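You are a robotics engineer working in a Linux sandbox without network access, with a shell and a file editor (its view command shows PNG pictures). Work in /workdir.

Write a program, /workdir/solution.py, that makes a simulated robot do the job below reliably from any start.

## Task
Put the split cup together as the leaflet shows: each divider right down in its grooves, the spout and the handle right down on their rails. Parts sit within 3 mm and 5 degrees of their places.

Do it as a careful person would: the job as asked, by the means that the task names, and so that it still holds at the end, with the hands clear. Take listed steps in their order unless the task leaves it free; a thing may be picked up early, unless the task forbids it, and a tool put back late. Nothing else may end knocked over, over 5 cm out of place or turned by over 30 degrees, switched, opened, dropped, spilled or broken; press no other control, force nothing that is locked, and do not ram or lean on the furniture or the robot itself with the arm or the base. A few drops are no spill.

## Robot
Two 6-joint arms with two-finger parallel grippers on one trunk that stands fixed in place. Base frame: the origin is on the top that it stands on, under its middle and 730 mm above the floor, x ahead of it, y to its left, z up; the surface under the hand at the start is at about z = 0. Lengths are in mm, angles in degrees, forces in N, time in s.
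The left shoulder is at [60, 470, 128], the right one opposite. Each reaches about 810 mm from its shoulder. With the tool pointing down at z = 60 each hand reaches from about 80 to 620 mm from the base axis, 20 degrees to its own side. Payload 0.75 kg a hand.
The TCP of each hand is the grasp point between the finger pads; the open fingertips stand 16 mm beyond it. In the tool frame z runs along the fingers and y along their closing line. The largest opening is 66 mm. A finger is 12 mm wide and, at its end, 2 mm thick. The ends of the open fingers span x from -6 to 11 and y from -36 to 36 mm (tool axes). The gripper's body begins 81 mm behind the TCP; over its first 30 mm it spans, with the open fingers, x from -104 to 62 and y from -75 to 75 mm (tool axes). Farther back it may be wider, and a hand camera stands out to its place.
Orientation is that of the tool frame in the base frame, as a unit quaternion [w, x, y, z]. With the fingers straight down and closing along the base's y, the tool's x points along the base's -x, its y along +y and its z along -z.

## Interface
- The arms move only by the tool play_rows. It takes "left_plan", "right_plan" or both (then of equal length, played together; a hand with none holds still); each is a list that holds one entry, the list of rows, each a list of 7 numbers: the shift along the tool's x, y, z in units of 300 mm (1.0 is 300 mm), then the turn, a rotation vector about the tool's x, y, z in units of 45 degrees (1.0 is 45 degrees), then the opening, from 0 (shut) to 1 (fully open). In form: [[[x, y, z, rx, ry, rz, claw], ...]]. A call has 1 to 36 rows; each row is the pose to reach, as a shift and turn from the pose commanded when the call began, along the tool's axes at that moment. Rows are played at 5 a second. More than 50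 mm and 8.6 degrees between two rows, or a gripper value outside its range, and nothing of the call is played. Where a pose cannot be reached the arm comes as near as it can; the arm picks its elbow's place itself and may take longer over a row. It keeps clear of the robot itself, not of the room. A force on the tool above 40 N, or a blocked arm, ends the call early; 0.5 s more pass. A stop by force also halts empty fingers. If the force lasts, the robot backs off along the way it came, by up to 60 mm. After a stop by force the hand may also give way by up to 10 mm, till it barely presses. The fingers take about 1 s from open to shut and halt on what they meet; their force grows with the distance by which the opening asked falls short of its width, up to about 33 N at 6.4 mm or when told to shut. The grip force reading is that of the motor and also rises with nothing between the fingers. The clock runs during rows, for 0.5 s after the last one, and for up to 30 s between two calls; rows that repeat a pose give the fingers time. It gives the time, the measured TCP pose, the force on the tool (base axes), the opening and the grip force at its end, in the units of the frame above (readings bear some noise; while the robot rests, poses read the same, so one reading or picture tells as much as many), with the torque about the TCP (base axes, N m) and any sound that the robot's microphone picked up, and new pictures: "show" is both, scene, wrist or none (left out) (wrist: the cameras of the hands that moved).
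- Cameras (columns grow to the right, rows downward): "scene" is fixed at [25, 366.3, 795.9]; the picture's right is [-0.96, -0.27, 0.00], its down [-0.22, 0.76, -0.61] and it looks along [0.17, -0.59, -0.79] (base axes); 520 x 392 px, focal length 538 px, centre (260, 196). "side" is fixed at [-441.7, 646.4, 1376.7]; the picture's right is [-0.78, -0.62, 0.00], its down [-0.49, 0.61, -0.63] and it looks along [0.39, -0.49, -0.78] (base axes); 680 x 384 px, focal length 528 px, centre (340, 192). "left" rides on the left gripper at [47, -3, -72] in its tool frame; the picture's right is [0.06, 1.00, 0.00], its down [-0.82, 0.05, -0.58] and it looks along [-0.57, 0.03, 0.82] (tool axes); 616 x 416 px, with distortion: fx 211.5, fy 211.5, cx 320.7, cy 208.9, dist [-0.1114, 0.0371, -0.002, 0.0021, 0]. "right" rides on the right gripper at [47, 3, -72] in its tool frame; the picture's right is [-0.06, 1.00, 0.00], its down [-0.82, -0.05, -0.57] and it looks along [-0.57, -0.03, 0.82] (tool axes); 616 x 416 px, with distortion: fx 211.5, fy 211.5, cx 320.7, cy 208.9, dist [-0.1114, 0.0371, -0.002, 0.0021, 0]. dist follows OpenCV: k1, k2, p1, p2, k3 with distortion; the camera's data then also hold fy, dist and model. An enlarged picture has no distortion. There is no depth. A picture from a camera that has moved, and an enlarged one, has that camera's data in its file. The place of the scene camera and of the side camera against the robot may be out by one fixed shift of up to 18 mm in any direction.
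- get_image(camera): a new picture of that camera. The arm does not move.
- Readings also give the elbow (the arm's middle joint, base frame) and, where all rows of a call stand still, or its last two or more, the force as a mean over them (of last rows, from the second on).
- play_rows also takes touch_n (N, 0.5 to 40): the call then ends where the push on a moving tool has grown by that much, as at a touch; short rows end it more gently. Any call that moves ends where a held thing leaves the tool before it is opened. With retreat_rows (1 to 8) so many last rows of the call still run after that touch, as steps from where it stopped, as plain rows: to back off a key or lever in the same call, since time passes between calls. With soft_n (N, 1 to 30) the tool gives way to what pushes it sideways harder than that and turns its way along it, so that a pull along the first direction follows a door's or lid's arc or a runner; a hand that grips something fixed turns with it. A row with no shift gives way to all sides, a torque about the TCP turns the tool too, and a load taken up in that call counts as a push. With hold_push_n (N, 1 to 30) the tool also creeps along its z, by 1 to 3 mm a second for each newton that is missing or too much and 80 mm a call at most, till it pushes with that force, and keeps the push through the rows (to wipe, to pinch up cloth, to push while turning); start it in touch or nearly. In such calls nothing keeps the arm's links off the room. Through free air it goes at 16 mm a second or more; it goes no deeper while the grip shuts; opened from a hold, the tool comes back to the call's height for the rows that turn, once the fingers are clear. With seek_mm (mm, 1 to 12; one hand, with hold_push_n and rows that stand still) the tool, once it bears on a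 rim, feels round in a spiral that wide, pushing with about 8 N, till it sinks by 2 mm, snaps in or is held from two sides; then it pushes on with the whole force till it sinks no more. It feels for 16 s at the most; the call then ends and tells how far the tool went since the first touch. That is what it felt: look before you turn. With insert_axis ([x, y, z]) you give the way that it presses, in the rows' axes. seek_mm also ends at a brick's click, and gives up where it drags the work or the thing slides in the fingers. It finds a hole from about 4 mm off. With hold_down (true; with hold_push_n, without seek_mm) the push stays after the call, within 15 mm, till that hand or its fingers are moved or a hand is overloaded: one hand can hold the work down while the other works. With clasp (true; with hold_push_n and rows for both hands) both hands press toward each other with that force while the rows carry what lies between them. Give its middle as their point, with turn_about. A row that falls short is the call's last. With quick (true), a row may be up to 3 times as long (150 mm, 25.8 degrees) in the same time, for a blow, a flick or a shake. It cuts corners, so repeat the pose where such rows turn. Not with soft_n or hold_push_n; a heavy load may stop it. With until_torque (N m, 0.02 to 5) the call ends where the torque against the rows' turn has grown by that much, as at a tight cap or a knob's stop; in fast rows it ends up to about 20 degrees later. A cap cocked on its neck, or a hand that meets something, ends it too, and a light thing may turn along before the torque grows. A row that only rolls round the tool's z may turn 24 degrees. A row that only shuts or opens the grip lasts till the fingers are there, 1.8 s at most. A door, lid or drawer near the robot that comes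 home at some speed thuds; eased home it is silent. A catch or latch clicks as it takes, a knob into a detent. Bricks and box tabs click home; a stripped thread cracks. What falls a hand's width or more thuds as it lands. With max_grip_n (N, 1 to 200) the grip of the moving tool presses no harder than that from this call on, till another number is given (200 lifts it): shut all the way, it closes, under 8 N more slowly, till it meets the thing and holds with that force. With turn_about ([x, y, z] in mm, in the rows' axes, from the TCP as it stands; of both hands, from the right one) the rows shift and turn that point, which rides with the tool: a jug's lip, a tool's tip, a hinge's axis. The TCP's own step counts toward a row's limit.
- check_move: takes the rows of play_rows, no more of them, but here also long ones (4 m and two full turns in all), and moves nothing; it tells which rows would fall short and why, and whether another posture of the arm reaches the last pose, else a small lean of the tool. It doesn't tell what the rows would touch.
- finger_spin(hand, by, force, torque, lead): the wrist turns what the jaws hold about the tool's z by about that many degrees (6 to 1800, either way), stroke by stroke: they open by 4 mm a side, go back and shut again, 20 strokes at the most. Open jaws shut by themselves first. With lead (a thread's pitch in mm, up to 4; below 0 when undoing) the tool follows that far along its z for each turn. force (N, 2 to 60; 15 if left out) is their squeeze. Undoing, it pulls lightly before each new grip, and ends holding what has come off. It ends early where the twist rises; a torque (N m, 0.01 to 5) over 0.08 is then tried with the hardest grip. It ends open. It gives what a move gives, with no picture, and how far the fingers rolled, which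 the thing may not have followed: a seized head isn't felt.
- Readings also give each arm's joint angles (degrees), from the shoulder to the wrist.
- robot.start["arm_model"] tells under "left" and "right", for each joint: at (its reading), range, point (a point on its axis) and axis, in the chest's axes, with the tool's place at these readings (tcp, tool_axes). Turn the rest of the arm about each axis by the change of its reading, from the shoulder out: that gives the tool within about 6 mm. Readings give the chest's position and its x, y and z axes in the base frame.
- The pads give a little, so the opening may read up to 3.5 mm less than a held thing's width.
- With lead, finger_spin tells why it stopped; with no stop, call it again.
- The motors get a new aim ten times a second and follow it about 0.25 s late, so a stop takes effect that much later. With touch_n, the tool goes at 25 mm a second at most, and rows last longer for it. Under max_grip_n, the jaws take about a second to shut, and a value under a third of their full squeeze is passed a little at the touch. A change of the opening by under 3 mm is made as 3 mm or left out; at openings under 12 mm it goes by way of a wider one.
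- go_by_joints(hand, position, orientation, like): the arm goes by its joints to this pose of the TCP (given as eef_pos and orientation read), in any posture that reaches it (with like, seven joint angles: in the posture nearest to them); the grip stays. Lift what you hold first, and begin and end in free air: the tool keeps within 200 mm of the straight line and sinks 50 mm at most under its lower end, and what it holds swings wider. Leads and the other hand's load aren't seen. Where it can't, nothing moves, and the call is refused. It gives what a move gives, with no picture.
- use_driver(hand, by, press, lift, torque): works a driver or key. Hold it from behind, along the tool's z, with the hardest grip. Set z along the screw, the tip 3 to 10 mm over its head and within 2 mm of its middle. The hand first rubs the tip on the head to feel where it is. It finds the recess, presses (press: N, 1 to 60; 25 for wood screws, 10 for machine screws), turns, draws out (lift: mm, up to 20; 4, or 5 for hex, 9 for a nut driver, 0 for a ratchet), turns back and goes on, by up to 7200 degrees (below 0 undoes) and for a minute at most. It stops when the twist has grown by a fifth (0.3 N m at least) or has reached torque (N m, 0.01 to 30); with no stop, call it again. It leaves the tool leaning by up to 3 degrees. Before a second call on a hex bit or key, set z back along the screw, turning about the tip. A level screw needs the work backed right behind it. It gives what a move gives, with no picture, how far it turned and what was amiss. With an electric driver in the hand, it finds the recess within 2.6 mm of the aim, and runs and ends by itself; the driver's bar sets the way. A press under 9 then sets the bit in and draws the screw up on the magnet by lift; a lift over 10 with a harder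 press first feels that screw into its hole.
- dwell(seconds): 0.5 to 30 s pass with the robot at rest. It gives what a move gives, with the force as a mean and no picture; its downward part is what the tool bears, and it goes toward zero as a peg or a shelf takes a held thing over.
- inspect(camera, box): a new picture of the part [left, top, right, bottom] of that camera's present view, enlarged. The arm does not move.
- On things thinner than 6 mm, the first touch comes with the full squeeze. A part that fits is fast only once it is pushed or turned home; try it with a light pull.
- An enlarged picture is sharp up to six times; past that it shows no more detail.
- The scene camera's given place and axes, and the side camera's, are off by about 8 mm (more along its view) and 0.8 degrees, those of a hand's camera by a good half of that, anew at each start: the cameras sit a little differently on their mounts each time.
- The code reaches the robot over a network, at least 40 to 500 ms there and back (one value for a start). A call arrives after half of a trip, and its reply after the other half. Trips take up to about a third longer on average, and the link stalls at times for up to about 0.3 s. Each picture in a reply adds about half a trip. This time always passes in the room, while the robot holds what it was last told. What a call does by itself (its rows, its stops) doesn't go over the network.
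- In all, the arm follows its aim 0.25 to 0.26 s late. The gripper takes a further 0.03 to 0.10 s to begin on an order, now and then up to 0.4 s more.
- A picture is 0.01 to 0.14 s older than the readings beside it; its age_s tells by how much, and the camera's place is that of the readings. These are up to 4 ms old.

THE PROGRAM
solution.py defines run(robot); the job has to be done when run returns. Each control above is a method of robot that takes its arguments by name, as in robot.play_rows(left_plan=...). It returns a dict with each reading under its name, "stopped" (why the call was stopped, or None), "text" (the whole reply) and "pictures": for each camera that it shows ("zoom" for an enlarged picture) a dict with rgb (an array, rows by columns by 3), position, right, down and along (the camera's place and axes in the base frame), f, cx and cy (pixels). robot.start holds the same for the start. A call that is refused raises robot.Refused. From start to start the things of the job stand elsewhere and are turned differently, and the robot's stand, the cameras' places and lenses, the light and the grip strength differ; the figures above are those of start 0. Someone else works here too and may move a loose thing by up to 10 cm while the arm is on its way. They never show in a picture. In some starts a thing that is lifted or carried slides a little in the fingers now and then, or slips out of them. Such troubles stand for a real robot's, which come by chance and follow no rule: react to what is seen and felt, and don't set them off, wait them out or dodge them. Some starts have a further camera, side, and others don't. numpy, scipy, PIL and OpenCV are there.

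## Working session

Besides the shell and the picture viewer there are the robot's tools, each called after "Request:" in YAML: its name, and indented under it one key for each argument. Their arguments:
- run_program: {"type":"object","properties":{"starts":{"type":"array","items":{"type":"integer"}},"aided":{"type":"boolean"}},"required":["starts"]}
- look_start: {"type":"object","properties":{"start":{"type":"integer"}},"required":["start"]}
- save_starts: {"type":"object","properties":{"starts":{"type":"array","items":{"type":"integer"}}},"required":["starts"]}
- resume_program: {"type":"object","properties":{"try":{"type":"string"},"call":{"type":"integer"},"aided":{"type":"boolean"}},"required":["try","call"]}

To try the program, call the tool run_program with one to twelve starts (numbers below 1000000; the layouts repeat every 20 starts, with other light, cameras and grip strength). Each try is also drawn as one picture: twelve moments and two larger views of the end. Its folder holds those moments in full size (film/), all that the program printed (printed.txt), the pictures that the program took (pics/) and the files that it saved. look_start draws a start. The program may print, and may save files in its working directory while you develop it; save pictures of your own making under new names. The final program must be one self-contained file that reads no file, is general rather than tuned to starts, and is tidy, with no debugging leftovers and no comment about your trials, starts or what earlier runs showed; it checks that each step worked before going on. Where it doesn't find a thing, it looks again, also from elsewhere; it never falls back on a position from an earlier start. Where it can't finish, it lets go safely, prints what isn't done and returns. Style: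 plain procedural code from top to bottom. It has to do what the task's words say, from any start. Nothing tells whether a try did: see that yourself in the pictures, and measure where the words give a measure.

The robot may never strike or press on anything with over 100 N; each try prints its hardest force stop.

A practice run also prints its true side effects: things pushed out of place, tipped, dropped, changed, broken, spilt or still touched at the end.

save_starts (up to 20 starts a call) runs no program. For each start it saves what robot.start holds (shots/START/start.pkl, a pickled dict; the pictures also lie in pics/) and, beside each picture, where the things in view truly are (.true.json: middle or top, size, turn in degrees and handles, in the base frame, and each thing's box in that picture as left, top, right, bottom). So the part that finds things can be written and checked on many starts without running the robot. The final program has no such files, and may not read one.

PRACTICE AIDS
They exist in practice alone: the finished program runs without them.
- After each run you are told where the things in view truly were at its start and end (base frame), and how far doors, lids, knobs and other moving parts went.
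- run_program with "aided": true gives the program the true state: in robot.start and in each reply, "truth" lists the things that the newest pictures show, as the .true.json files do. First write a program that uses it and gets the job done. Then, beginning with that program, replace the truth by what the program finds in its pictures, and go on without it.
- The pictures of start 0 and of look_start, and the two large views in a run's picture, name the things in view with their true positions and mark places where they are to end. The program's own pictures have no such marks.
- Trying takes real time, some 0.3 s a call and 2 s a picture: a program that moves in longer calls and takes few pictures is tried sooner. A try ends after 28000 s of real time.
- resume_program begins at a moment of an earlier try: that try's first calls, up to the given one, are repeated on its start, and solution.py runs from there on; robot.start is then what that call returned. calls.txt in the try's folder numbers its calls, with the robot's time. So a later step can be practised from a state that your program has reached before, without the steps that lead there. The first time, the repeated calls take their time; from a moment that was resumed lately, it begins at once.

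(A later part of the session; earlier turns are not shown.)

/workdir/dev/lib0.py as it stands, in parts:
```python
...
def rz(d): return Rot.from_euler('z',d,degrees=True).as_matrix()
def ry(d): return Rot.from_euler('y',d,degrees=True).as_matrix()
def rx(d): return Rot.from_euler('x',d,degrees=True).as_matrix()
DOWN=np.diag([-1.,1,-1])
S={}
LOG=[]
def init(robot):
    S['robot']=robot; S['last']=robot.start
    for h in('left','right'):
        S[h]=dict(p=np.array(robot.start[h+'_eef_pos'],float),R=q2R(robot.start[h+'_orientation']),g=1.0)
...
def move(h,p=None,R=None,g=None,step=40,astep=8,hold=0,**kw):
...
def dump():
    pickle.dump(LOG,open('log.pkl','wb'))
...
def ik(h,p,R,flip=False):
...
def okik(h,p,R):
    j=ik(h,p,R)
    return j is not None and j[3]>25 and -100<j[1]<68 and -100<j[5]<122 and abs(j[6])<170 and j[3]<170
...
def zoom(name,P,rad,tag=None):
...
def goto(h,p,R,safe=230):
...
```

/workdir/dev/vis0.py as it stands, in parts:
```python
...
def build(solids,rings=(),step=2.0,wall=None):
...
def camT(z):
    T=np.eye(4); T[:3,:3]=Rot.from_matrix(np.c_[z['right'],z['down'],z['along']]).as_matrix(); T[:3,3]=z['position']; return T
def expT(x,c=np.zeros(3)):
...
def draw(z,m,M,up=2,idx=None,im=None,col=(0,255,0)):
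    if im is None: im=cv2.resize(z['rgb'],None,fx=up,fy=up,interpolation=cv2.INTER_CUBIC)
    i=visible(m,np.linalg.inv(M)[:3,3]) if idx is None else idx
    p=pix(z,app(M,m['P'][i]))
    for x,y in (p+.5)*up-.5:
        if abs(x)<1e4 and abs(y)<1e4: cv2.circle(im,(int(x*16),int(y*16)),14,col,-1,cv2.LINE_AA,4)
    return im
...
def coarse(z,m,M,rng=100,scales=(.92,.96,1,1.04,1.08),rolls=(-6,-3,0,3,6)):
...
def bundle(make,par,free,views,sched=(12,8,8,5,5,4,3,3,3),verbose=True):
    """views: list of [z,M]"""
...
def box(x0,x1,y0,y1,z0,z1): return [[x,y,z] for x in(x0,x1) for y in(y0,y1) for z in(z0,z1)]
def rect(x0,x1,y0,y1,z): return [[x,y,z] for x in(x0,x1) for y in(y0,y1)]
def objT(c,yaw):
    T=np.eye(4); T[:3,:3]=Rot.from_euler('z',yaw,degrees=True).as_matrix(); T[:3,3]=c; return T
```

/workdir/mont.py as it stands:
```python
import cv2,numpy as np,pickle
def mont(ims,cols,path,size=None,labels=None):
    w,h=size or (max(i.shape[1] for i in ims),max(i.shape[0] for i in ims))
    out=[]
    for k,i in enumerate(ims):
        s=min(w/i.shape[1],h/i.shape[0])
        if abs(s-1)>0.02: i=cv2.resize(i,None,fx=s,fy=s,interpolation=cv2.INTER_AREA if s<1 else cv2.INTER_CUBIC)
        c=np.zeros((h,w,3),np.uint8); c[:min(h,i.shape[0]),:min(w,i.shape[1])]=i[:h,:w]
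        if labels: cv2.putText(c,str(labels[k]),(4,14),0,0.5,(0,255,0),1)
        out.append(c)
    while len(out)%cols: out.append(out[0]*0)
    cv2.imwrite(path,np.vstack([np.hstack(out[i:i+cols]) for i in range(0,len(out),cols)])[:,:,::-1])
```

View /workdir/v/a.png

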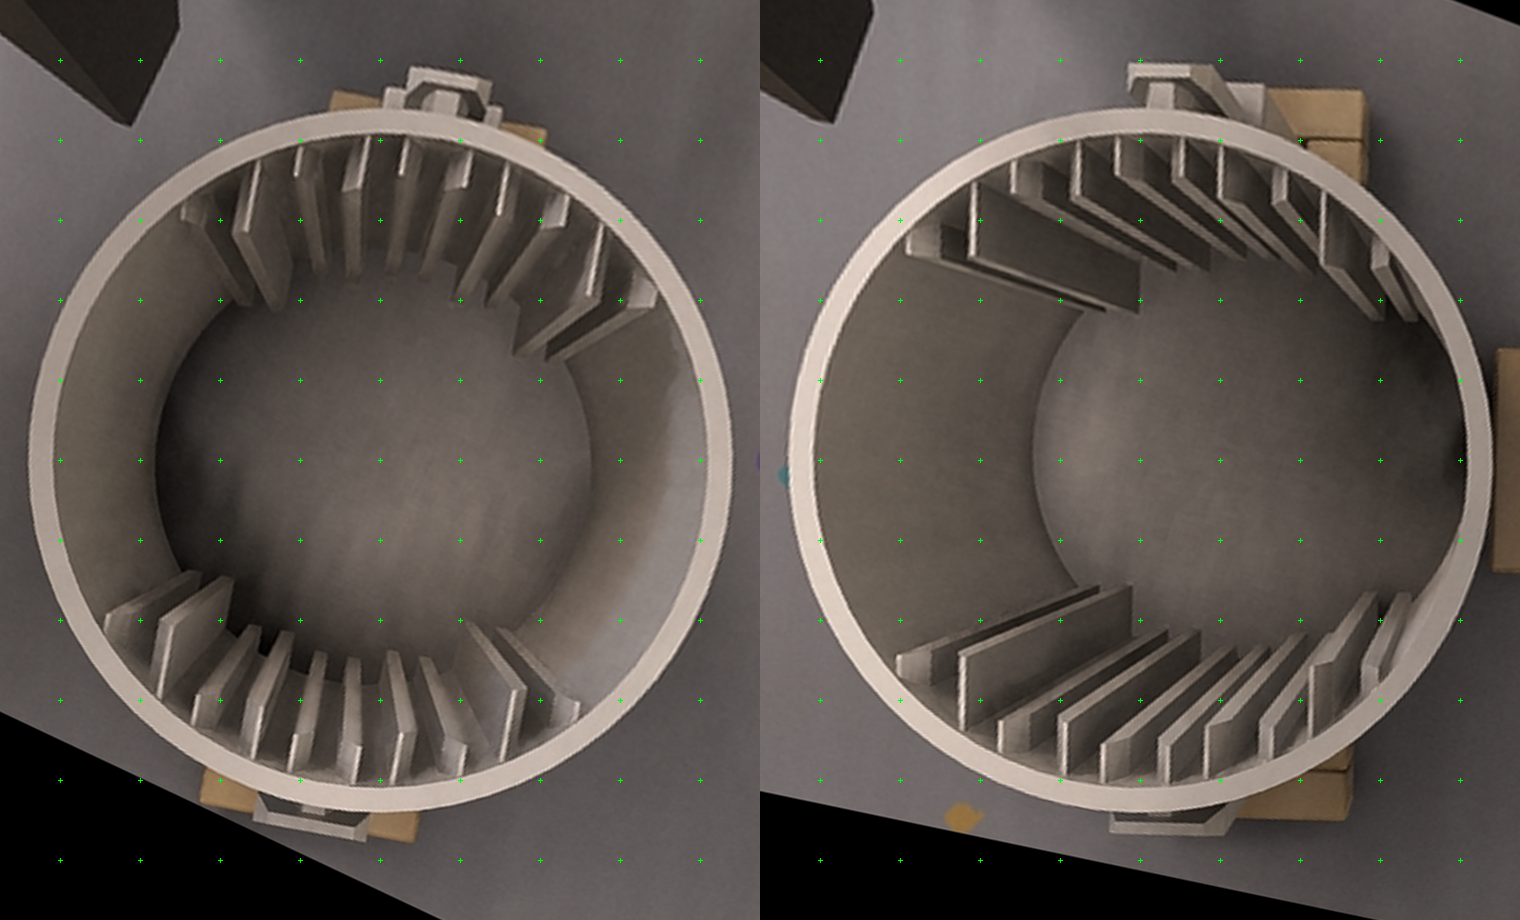

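```bash
cd /workdir; cat > dev/fitcup.py <<'E'
exec(open('dev/vis0.py').read())
from mont import mont
import sys
L=pickle.load(open('runs/003_start3/log.pkl','rb'))
def make(p):
    globals().update(p); S=[]
    for d,y in((0,y0),(d1,y1),(-d1,y1),(d2,y2),(-d2,y2)):
        for sx in(-1,1):
            for sy in(-1,1):
                ye=np.sqrt(42.5**2-(d+sx*3.2)**2)
                S.append([[d+sx*u,sy*v,z] for v in(y,ye) for u,z in((gi,3),(go,3),(gi,zc),(gt,zt),(go,zt))])
    S.append(rect(-hw,hw,-hy1,-hy0,hs)+rect(-hw,hw,-hy1,-hy0,hc)+rect(-hwt,hwt,-hy1t,-hy0t,ht))
    S.append(rect(-hn,hn,-hy0-1,-43,hs)+rect(-hn,hn,-hy0-1,-43,hc)+rect(-hnt,hnt,-hy0-1,-43,ht))
    S.append(box(-hb,hb,-hby,-42,0,hs))
    S.append(rect(-sw,sw,sy1,sy0,ss)+rect(-sw,sw,sy1,sy0,sc)+rect(-swt,swt,sy1t,sy0t,st))
    S.append(rect(-sn,sn,sy0+1,43,ss)+rect(-sn,sn,sy0+1,43,sc)+rect(-snt,snt,sy0+1,43,st))
    S.append(box(-sb,sb,sby,42,0,ss))
    for s in(-1,1):
        S.append(box(s*wx0,s*wx1,-wy,wy,0,wz))
        S.append(box(-ex,ex,s*ey0,s*ey1,0,wz))
        for t in(-1,1): S.append(box(t*fx,t*ex,s*fy,s*ey0,0,wz))
    return S,[(44,80,1),(ri,80,-1)],2.0,(41,44)
par=dict(ri=41.,d1=13,d2=26,y0=35,y1=32,y2=24,gi=2,go=4.3,gt=3.7,zt=79,zc=74,
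 hw=8,hy0=48,hy1=52,hs=18,hc=68,ht=72,hwt=6.5,hy0t=49.3,hy1t=50.7,hn=2.5,hnt=1.5,hb=9,hby=56,
 sw=5.5,sy0=48,sy1=52,ss=50,sc=70,st=74,swt=4,sy0t=49.3,sy1t=50.7,sn=2.5,snt=1.5,sb=9,sby=56,
 wx0=44.5,wx1=54,wy=20,wz=10,ex=19,ey0=56.5,ey1=66,fx=9.5,fy=46)
if len(sys.argv)>1: par.update(eval(open('cup_par.txt').read())); par.update(eval('dict('+sys.argv[1]+')'))
views=[]; m=build(*make(par)); K=[7,8,9,10,11,12,13,14,15,25,26,27,28,3,4]
for k in K:
    z=L[k][1]; M=np.linalg.inv(camT(z))@objT([220,-50,11],0); views.append([z,coarse(z,m,M)])
if len(sys.argv)<2: par=bundle(make,par,'ri d1 d2 y0 y1 y2 gi go gt zt zc'.split(),views)
par=bundle(make,par,list(par),views,sched=(16,12,12,8,8,8,6,6,5,4,4,3,3,3))
open('cup_par.txt','w').write(str({k:round(float(v),2) for k,v in par.items()}))
m=build(*make(par))
for k,(z,M) in zip(K,views): print(k,np.linalg.inv(M)[:3,3]+[220,-50,11]-z['position'],Rot.from_matrix(np.linalg.inv(M)[:3,:3]@camT(z)[:3,:3].T).as_rotvec(degrees=True))
mont([draw(*views[K.index(k)][:1],m,views[K.index(k)][1]) for k in (11,14,27,3)],2,'v/a.png',size=(900,610))
E
time python3 dev/fitcup.py
```

```text
[0.87, 0.85, 0.84, 0.86, 0.83, 0.68, 0.63, 0.57, 0.71, 0.4, 0.26, 0.56, 0.15, 0.81, 0.73]
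ri=40.86(0.01) d1=12.98(0.01) d2=25.97(0.01) y0=35.82(0.02) y1=33.23(0.02) y2=25.28(0.02) gi=1.80(0.01) go=4.38(0.01) gt=3.67(0.02) zt=78.93(0.03) zc=74.94(0.05)
[0.9, 0.88, 0.88, 0.92, 0.87, 0.81, 0.81, 0.84, 0.85, 0.77, 0.36, 0.86, 0.21, 0.87, 0.81]
ri=40.89(0.01) d1=12.99(0.01) d2=26.00(0.01) y0=35.89(0.02) y1=33.28(0.02) y2=25.32(0.02) gi=1.80(0.01) go=4.38(0.01) gt=3.65(0.01) zt=79.00(0.03) zc=74.98(0.05) hw=8.04(0.03) hy0=48.54(0.04) hy1=52.68(0.04) hs=17.49(0.09) hc=69.28(0.09) ht=71.06(0.09) hwt=7.44(0.11) hy0t=49.70(0.04) hy1t=49.70(0.04) hn=2.92(0.07) hnt=1.51(0.07) hb=8.99(0.03) hby=56.07(0.05) sw=5.56(0.03) sy0=48.47(0.08) sy1=52.51(0.05) ss=49.63(0.09) sc=70.01(0.09) st=74.00(0.07) swt=3.48(0.07) sy0t=49.63(0.06) sy1t=51.32(0.07) sn=3.15(0.08) snt=1.54(0.06) sb=8.88(0.03) sby=55.99(0.05) wx0=45.30(0.04) wx1=54.87(0.04) wy=19.73(0.04) wz=11.52(0.05) ex=19.82(0.02) ey0=57.28(0.05) ey1=65.90(0.04) fx=10.11(0.03) fy=46.31(0.04)
7 [1.75 3.05 6.13] [-0.49 -1.41  4.61]
8 [ 3.33 -0.97  3.99] [-0.68 -2.87  5.31]
9 [3.04 0.8  1.48] [ 0.52 -2.18  4.24]
10 [-0.    3.89 10.05] [-1.81 -2.05  5.17]
11 [1.71 3.81 4.15] [ 0.15 -1.25  3.85]
12 [2.48 1.87 5.9 ] [-0.42 -1.47  5.14]
13 [4.66 1.68 8.16] [-2.02 -3.8   5.57]
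14 [ 4.35 -2.94  0.46] [ 0.15 -2.58  4.87]
15 [-3.02 -4.02  2.25] [-1.35 -4.31  5.48]
25 [11.76  9.59 -0.6 ] [ 3.45  0.29 -3.35]
26 [ 1.98 -3.44 -4.12] [ 5.64 -4.58 -2.8 ]
27 [ 6.83  9.53 -1.01] [ 0.65  0.07 -4.64]
28 [-0.64 12.35  6.19] [ 6.13 -3.13 -2.86]
3 [-1.22  4.23  1.15] [0.22 0.59 0.05]
4 [-0.05  5.18  0.59] [0.14 0.6  0.15]
real	0m7.734s
user	0m13.501s
sys	0m0.220s
```

View /workdir/v/a.png

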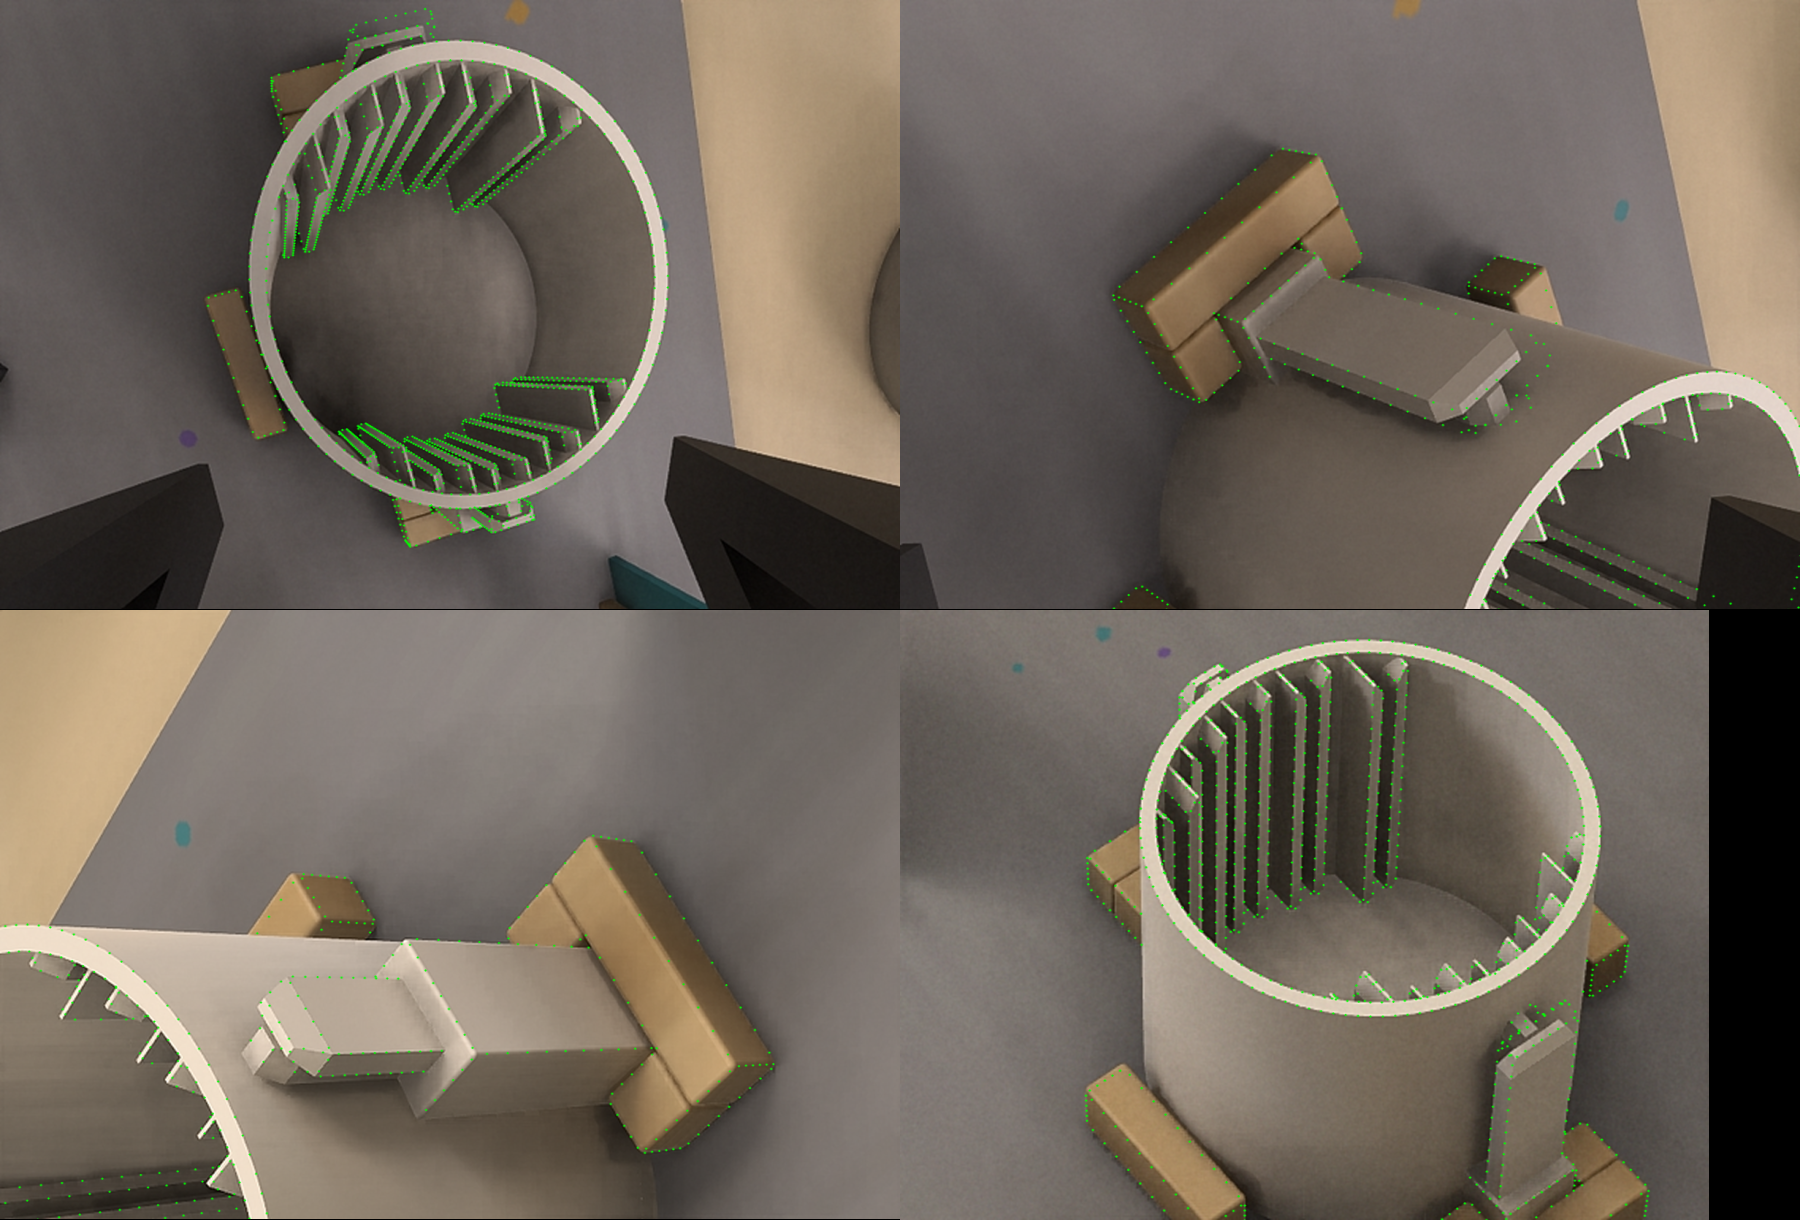

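```bash
cd /workdir; python3 dev/fitcup.py "hc=62,ht=66,hwt=6,hy0t=49.7,hy1t=51.3" | head -2
cat > dev/fitparts.py <<'E'
exec(open('dev/vis0.py').read())
from mont import mont
import sys
L=pickle.load(open('runs/003_start3/log.pkl','rb'))
def prism(poly,y0,y1): return [[x,y,z] for x,z in poly for y in(y0,y1)]
def mk_div(p):
    globals().update(p)
    return [prism([(-w+c,0),(w-c,0),(w,cz),(w,sh),(-w,sh),(-w,cz)],-t,t),prism([(-tw,sh-5),(tw,sh-5),(tw,tc),(tt,93),(-tt,93),(-tw,tc)],-t,t),
      box(-bw,bw,b0,b1,0,bz),box(-bw,bw,-b0,-b1,0,bz)],[],2.0
def mk_handle(p):
    globals().update(p)
    S=[box(x2,x3,-W,W,0,52),box(x3-1,x5,-w,w,z0,z1),box(x3-1,x5,-w,w,52-z1,52-z0),box(x4,x5,-w,w,z1-1,53-z1)]
    for s in(-1,1): S+=[box(x0,x3,s*wi,s*W,0,52),box(x0,x1,s*wl,s*W,0,52)]
    return S,[],1.5
def mk_spout(p):
    globals().update(p)
    S=[box(x2,x3,-W,W,0,zs)]
    for s in(-1,1): S+=[box(x0,x3,s*wi,s*W,0,zs),box(x0,x1,s*wl,s*W,0,zs),
        [[xa,s*y,z] for y in(ya,ya-ta) for z in(za,zat)]+[[xb,s*y,z] for y in(yb,yb-ta) for z in(zb,zbt)]]
    S.append([[xa,y,z] for y in(-ya+1,ya-1) for z in(za,zaf)]+[[xb,y,z] for y in(-yb+1,yb-1) for z in(zb,zbf)])
    return S,[],1.5
J={'n':(mk_div,dict(w=30,c=2,cz=2,sh=77,t=1.5,tw=15,tc=89,tt=11,bw=22,b0=2,b1=8,bz=24),[21,22],[170,-185,11],-90),
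'm':(mk_div,dict(w=38,c=2,cz=2,sh=77,t=1.5,tw=15,tc=89,tt=11,bw=22,b0=2,b1=8,bz=24),[23,24],[246,-260,11],-90),
'w':(mk_div,dict(w=40.5,c=2,cz=2,sh=77,t=1.5,tw=15,tc=89,tt=11,bw=22,b0=2,b1=8,bz=24),[33],[170,85,11],-90),
'h':(mk_handle,dict(x0=-22.5,x1=-19.5,x2=-14.8,x3=-11.8,x4=14.5,x5=22.5,W=11.4,wi=8.4,wl=3.4,w=8,z0=0,z1=8),[16,17,18,19,20,5],[356,-78,11],-53),
's':(mk_spout,dict(x0=-11.5,x1=-8.5,x2=-3.8,x3=-.8,W=9,wi=6,wl=3.4,zs=28,xa=-12.5,xb=12.5,ya=18.5,yb=9,ta=2.5,za=27,zat=40,zb=30,zbt=36,zaf=30,zbf=33),[29,30,31,32,6],[358,52,11],-120)}
make,par,K,c,yaw=J[sys.argv[1]]
if len(sys.argv)>2: par.update(eval('dict('+sys.argv[2]+')'))
views=[]; m=build(*make(par))
for k in K:
    z=L[k][1]; M=np.linalg.inv(camT(z))@objT(c,yaw); views.append([z,coarse(z,m,M,rng=140)])
par=bundle(make,par,list(par),views,sched=(24,20,16,12,12,8,8,8,6,6,5,4,4,3,3,3))
m=build(*make(par))
for k,(z,M) in zip(K,views):
    T=objT(c,yaw)@np.linalg.inv(M); print(k,T[:3,3]-z['position'],Rot.from_matrix(T[:3,:3]@camT(z)[:3,:3].T).as_rotvec(degrees=True))
mont([draw(z,m,M) for z,M in views],3,f'v/{sys.argv[1]}.png',size=(616,417))
E
for k in n m w h s; do python3 dev/fitparts.py $k; done; python3 -c "
import cv2,numpy as np
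cv2.imwrite('v/a.png',np.vstack([cv2.imread('v/h.png')[:417],cv2.imread('v/s.png')]))"
```

```text
[0.88, 0.85, 0.89, 0.92, 0.86, 0.78, 0.81, 0.9, 0.86, 0.69, 0.27, 0.83, 0.2, 0.87, 0.83]
ri=40.89(0.01) d1=12.99(0.01) d2=26.00(0.01) y0=35.86(0.02) y1=33.25(0.02) y2=25.31(0.01) gi=1.80(0.01) go=4.34(0.01) gt=4.13(0.02) zt=79.57(0.03) zc=75.04(0.05) hw=8.06(0.02) hy0=48.49(0.04) hy1=52.60(0.03) hs=17.49(0.09) hc=62.05(0.06) ht=66.03(0.05) hwt=6.03(0.09) hy0t=49.67(0.04) hy1t=49.68(0.03) hn=3.07(0.08) hnt=1.56(0.04) hb=8.98(0.03) hby=56.05(0.05) sw=5.55(0.03) sy0=48.46(0.08) sy1=52.53(0.05) ss=49.68(0.09) sc=70.03(0.09) st=74.01(0.07) swt=3.49(0.07) sy0t=49.64(0.06) sy1t=51.32(0.07) sn=3.14(0.08) snt=1.53(0.06) sb=8.89(0.03) sby=56.04(0.05) wx0=45.20(0.04) wx1=54.89(0.04) wy=19.67(0.04) wz=11.52(0.05) ex=19.80(0.02) ey0=57.24(0.05) ey1=65.89(0.04) fx=10.11(0.03) fy=46.30(0.04)
[0.21]
w=45.88(0.25) c=1.39(0.45) cz=1.39(0.45) sh=78.88(0.20) t=0.27(0.21) tw=14.56(0.41) tc=77.62(0.44) tt=7.01(0.35) bw=18.62(0.38) b0=1.81(0.44) b1=9.38(0.40) bz=19.21(0.34)
33 [5.61 7.56 6.05] [-1.64  7.18 -4.84]
[0.86, 0.82, 0.67, 0.85, 0.72, 0.88]
x0=-22.26(0.18) x1=-19.41(0.18) x2=-14.26(0.18) x3=-11.38(0.18) x4=13.02(0.18) x5=23.17(0.18) W=11.46(0.02) wi=8.66(0.04) wl=3.56(0.02) w=7.83(0.02) z0=0.04(0.04) z1=7.45(0.06)
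16 [1.43 1.81 8.29] [-0.73 -1.06  4.68]
17 [ 6.9  -2.14  1.84] [ 0.22 -1.75  4.58]
18 [ 0.47  0.59 11.14] [-2.98 -3.54  5.46]
19 [-3.16  1.51 12.38] [-2.45 -2.27  5.59]
20 [-4.45  3.26 11.91] [-1.84 -1.63  4.95]
5 [-9.96 -8.45  8.77] [0.49 0.28 0.44]
[0.66, 0.98, 0.85, 1.0, 0.93]
x0=-11.46(0.18) x1=-8.90(0.19) x2=-3.68(0.20) x3=-0.64(0.18) W=8.80(0.02) wi=6.09(0.14) wl=3.34(0.02) zs=28.00(0.45) xa=-11.69(0.18) xb=13.47(0.19) ya=18.69(0.05) yb=8.58(0.04) ta=2.61(0.02) za=27.01(0.10) zat=40.20(0.12) zb=26.99(0.11) zbt=34.12(0.10) zaf=30.09(0.11) zbf=30.07(0.11)
29 [-7.58  8.75 -0.35] [ 3.22 -4.24 -3.73]
30 [ 8.84  6.17 -1.98] [ 0.91  0.64 -4.49]
31 [11.51  7.67 -3.3 ] [ 3.59  0.09 -3.6 ]
32 [10.85 10.97  1.38] [ 4.9  -0.28 -2.  ]
6 [-10.55   6.13  11.51] [-0.09  0.54 -0.36]Traceback (most recent call last):
  File "/workdir/dev/fitparts.py", line 31, in <module>
    z=L[k][1]; M=np.linalg.inv(camT(z))@objT(c,yaw); views.append([z,coarse(z,m,M,rng=140)])
                                                                     ~~~~~~^^^^^^^^^^^^^^^
  File "<string>", line 102, in coarse
AttributeError: 'int' object has no attribute 'argmax'
Traceback (most recent call last):
  File "/workdir/dev/fitparts.py", line 31, in <module>
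    z=L[k][1]; M=np.linalg.inv(camT(z))@objT(c,yaw); views.append([z,coarse(z,m,M,rng=140)])
                                                                     ~~~~~~^^^^^^^^^^^^^^^
  File "<string>", line 102, in coarse
AttributeError: 'int' object has no attribute 'argmax'
```

View /workdir/v/a.png

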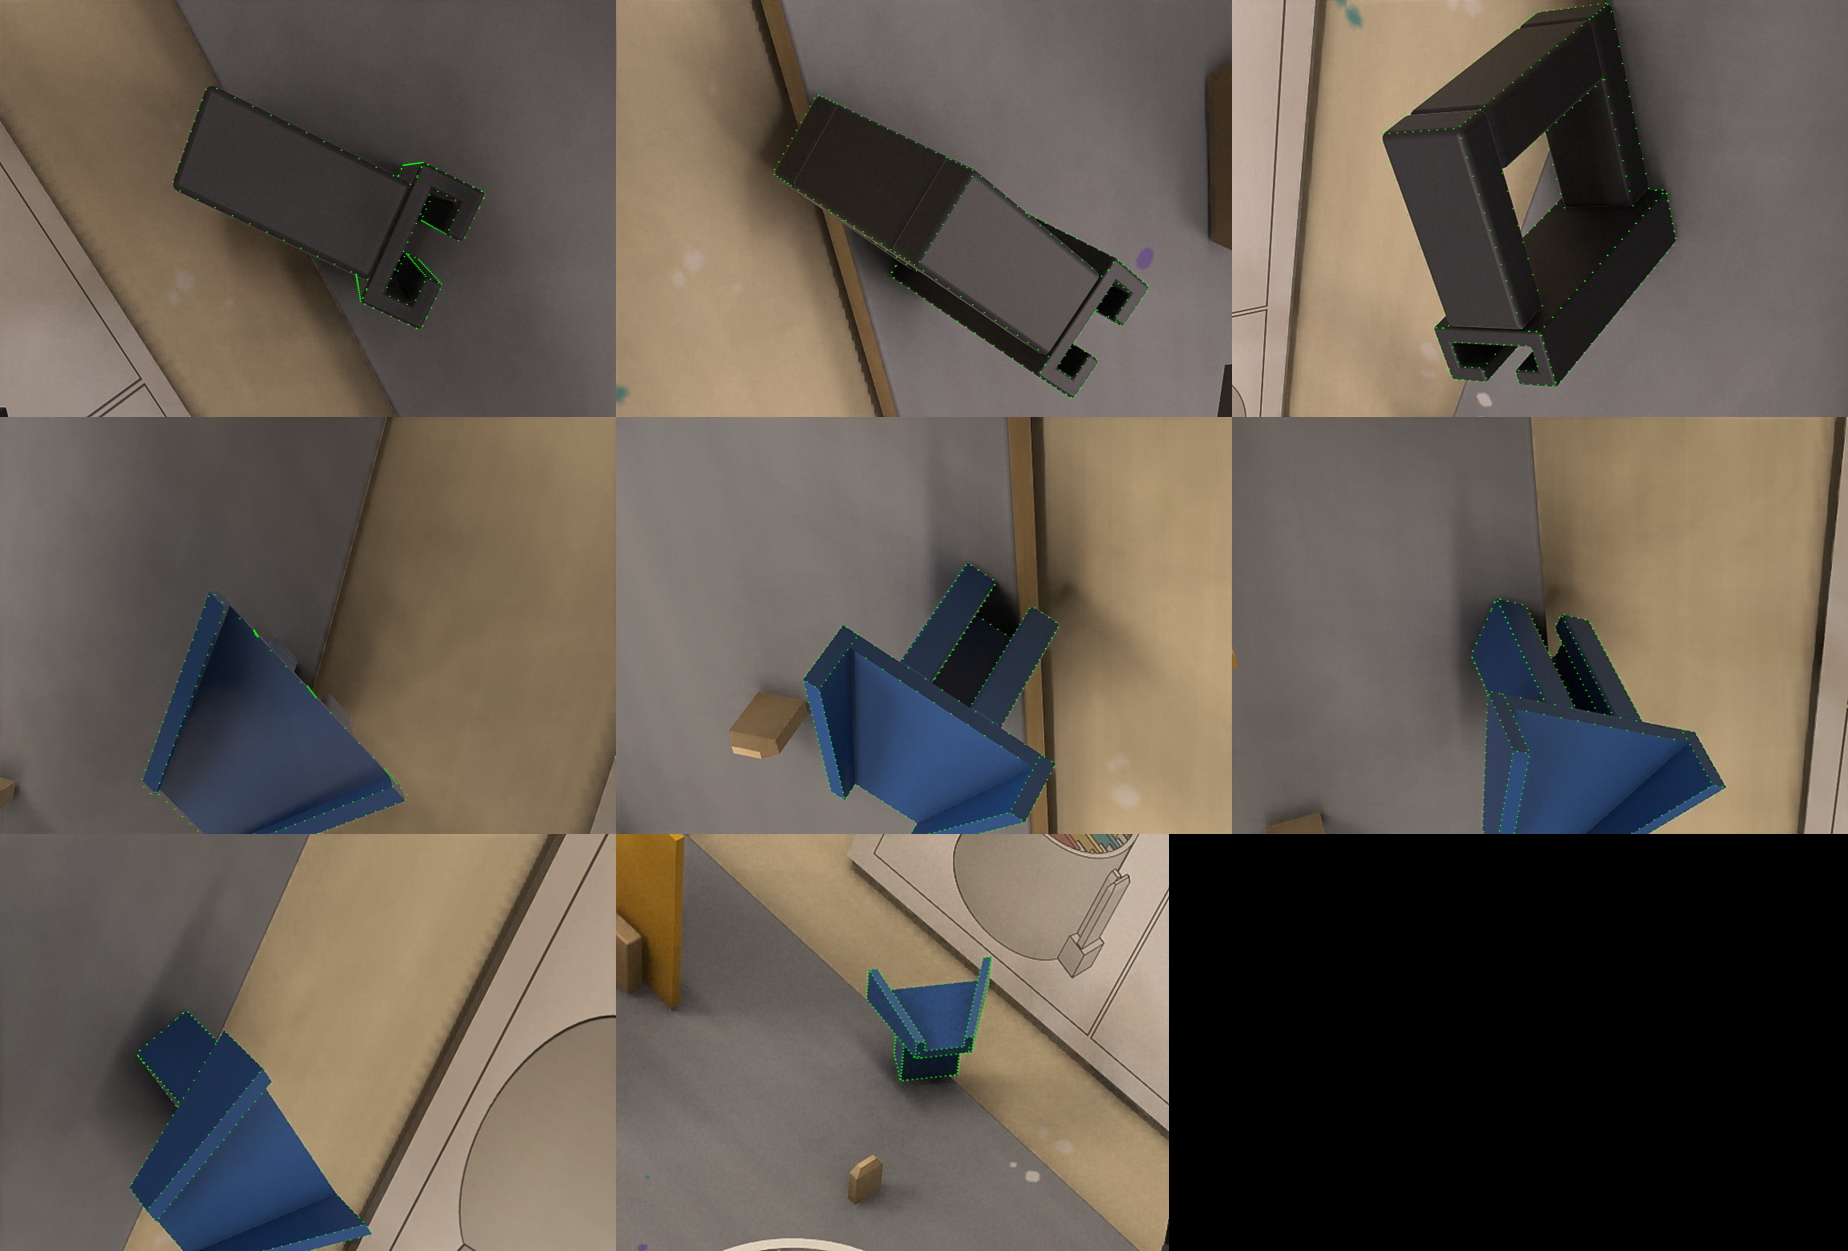

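```bash
cd /workdir; sed -i 's/make,par,K,c,yaw=/make,par,K,CC,yaw=/; s/objT(c,yaw)/objT(CC,yaw)/g' dev/fitparts.py; for k in n m w; do python3 dev/fitparts.py $k; done; python3 -c "
import cv2,numpy as np
cv2.imwrite('v/a.png',np.hstack([cv2.imread('v/n.png')[:417,:1232],cv2.imread('v/w.png')[:,:616]]))"
```

```text
[0.67, 0.75]
w=29.28(0.11) c=2.25(0.32) cz=3.99(0.41) sh=75.50(0.09) t=0.00(0.05) tw=12.87(0.07) tc=88.92(0.18) tt=8.87(0.17) bw=23.40(0.08) b0=0.60(0.07) b1=6.39(0.10) bz=23.62(0.12)
21 [-1.13  2.68  0.67] [ 0.49 -2.48  4.61]
22 [-3.47  7.93  3.88] [-1.81 -2.35  4.66]
[0.83, 0.87]
w=37.06(0.12) c=1.77(0.31) cz=3.36(0.39) sh=75.13(0.08) t=1.43(0.04) tw=12.74(0.06) tc=88.98(0.15) tt=8.89(0.11) bw=23.51(0.08) b0=2.62(0.19) b1=8.07(0.15) bz=24.06(0.18)
23 [-1.31  3.07  4.7 ] [ 0.31 -3.15  4.63]
24 [-1.34  9.18  7.27] [-2.28 -1.83  4.86]
[0.94]
w=39.97(0.17) c=2.09(0.42) cz=2.02(0.42) sh=74.95(0.09) t=1.45(0.05) tw=12.87(0.09) tc=88.84(0.22) tt=8.96(0.16) bw=23.59(0.10) b0=2.31(0.19) b1=8.07(0.15) bz=23.50(0.18)
33 [7.23 7.9  2.6 ] [ 0.    0.44 -4.5 ]
```

View /workdir/v/a.png

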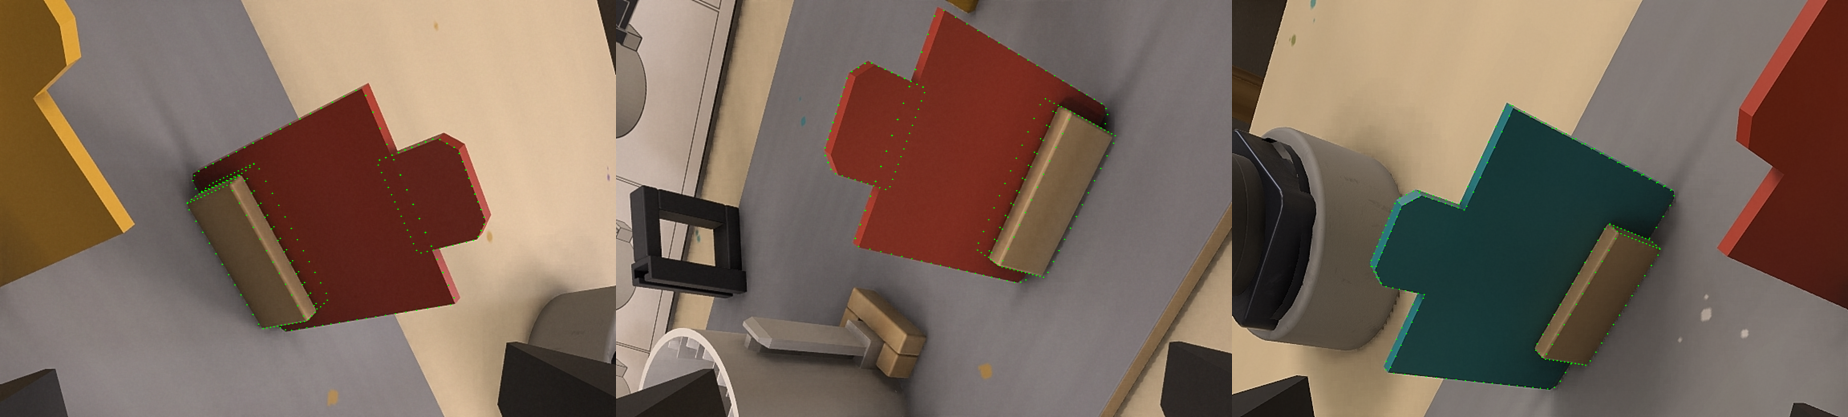

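```bash
cd /workdir
cat > dev/e3.py <<'E'
def brief(r): return {k:v for k,v in r.items() if k not in('pictures','text')}
def run(robot):
    init(robot); rng=np.random.default_rng(1)
    cup=np.array([t['centre'] for t in robot.start['truth'] if t['name']=='split cup'][0])*[1,1,0]+[0,0,11]
    move('left',[250,400,300]); move('right',[250,-400,300])
    zoom('scene',cup+[0,0,50],75,'scene')
    for h,s in(('left',1),('right',-1)):
        n=0
        while n<22:
            az=s*rng.uniform(50,170); el=rng.uniform(45,88); d=rng.uniform(165,240)
            u=rz(az)@np.array([np.cos(np.radians(el)),0,np.sin(np.radians(el))]); cp=cup+[0,0,70]+d*u
            z=-u; x=np.cross(rz(az)[:,1],z); R=np.c_[x,np.cross(z,x),z]@rz(rng.uniform(0,360))@ry(15); p=cp-R@np.array([47,0,-72.])
            if not okik(h,p,R): continue
            j=ik(h,p,R)
            body=np.array([[x,y,z] for x,y,z in[(-104,75,-81),(-104,-75,-81),(62,75,-81),(62,-75,-81),(0,36,16),(0,-36,16)]])@R.T+p
            if body[:,2].min()<145 or j[5]<25 or abs(j[4])>60 or body[:,0].max()>cup[0]+190 or body[:,0].min()<70: continue
            try: goto(h,p,R,safe=0)
            except robot.Refused: continue
            n+=1; z=zoom(h,cup+[0,0,55],78,'cal'); z['cmd']=(p,R)
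            if n%4==0:
                for k in range(2):
                    p=p+rng.uniform(-12,12,3); R=R@Rot.from_rotvec(rng.uniform(-3,3,3),degrees=True).as_matrix()
                    if not okik(h,p,R): break
                    move(h,p,R,hold=2); z=zoom(h,cup+[0,0,55],78,'cal2'); z['cmd']=(p,R)
        R=rx(-s*25)@rz(-s*90)@DOWN; p=cup+[0,0,190]
        goto(h,p,R,safe=0)
        for ax in range(3):
            for d in [1]*8+[-1]*16+[1]*8:
                p=p+np.eye(3)[ax]*d*(1.5 if ax==2 else 1); r=move(h,p,R); LOG.append(('step',dict(h=h,cmd=(p,R),r=brief(r))))
        for ax in range(3):
            for d in [1]*5+[-1]*10+[1]*5:
                R=R@Rot.from_rotvec(np.eye(3)[ax]*d*.5,degrees=True).as_matrix(); r=move(h,p,R); LOG.append(('step',dict(h=h,cmd=(p,R),r=brief(r))))
        goto(h,[250,s*400,300],DOWN,safe=0)
    dump()
E
cat dev/lib0.py dev/e3.py > solution.py
```

```text
(no output)
```

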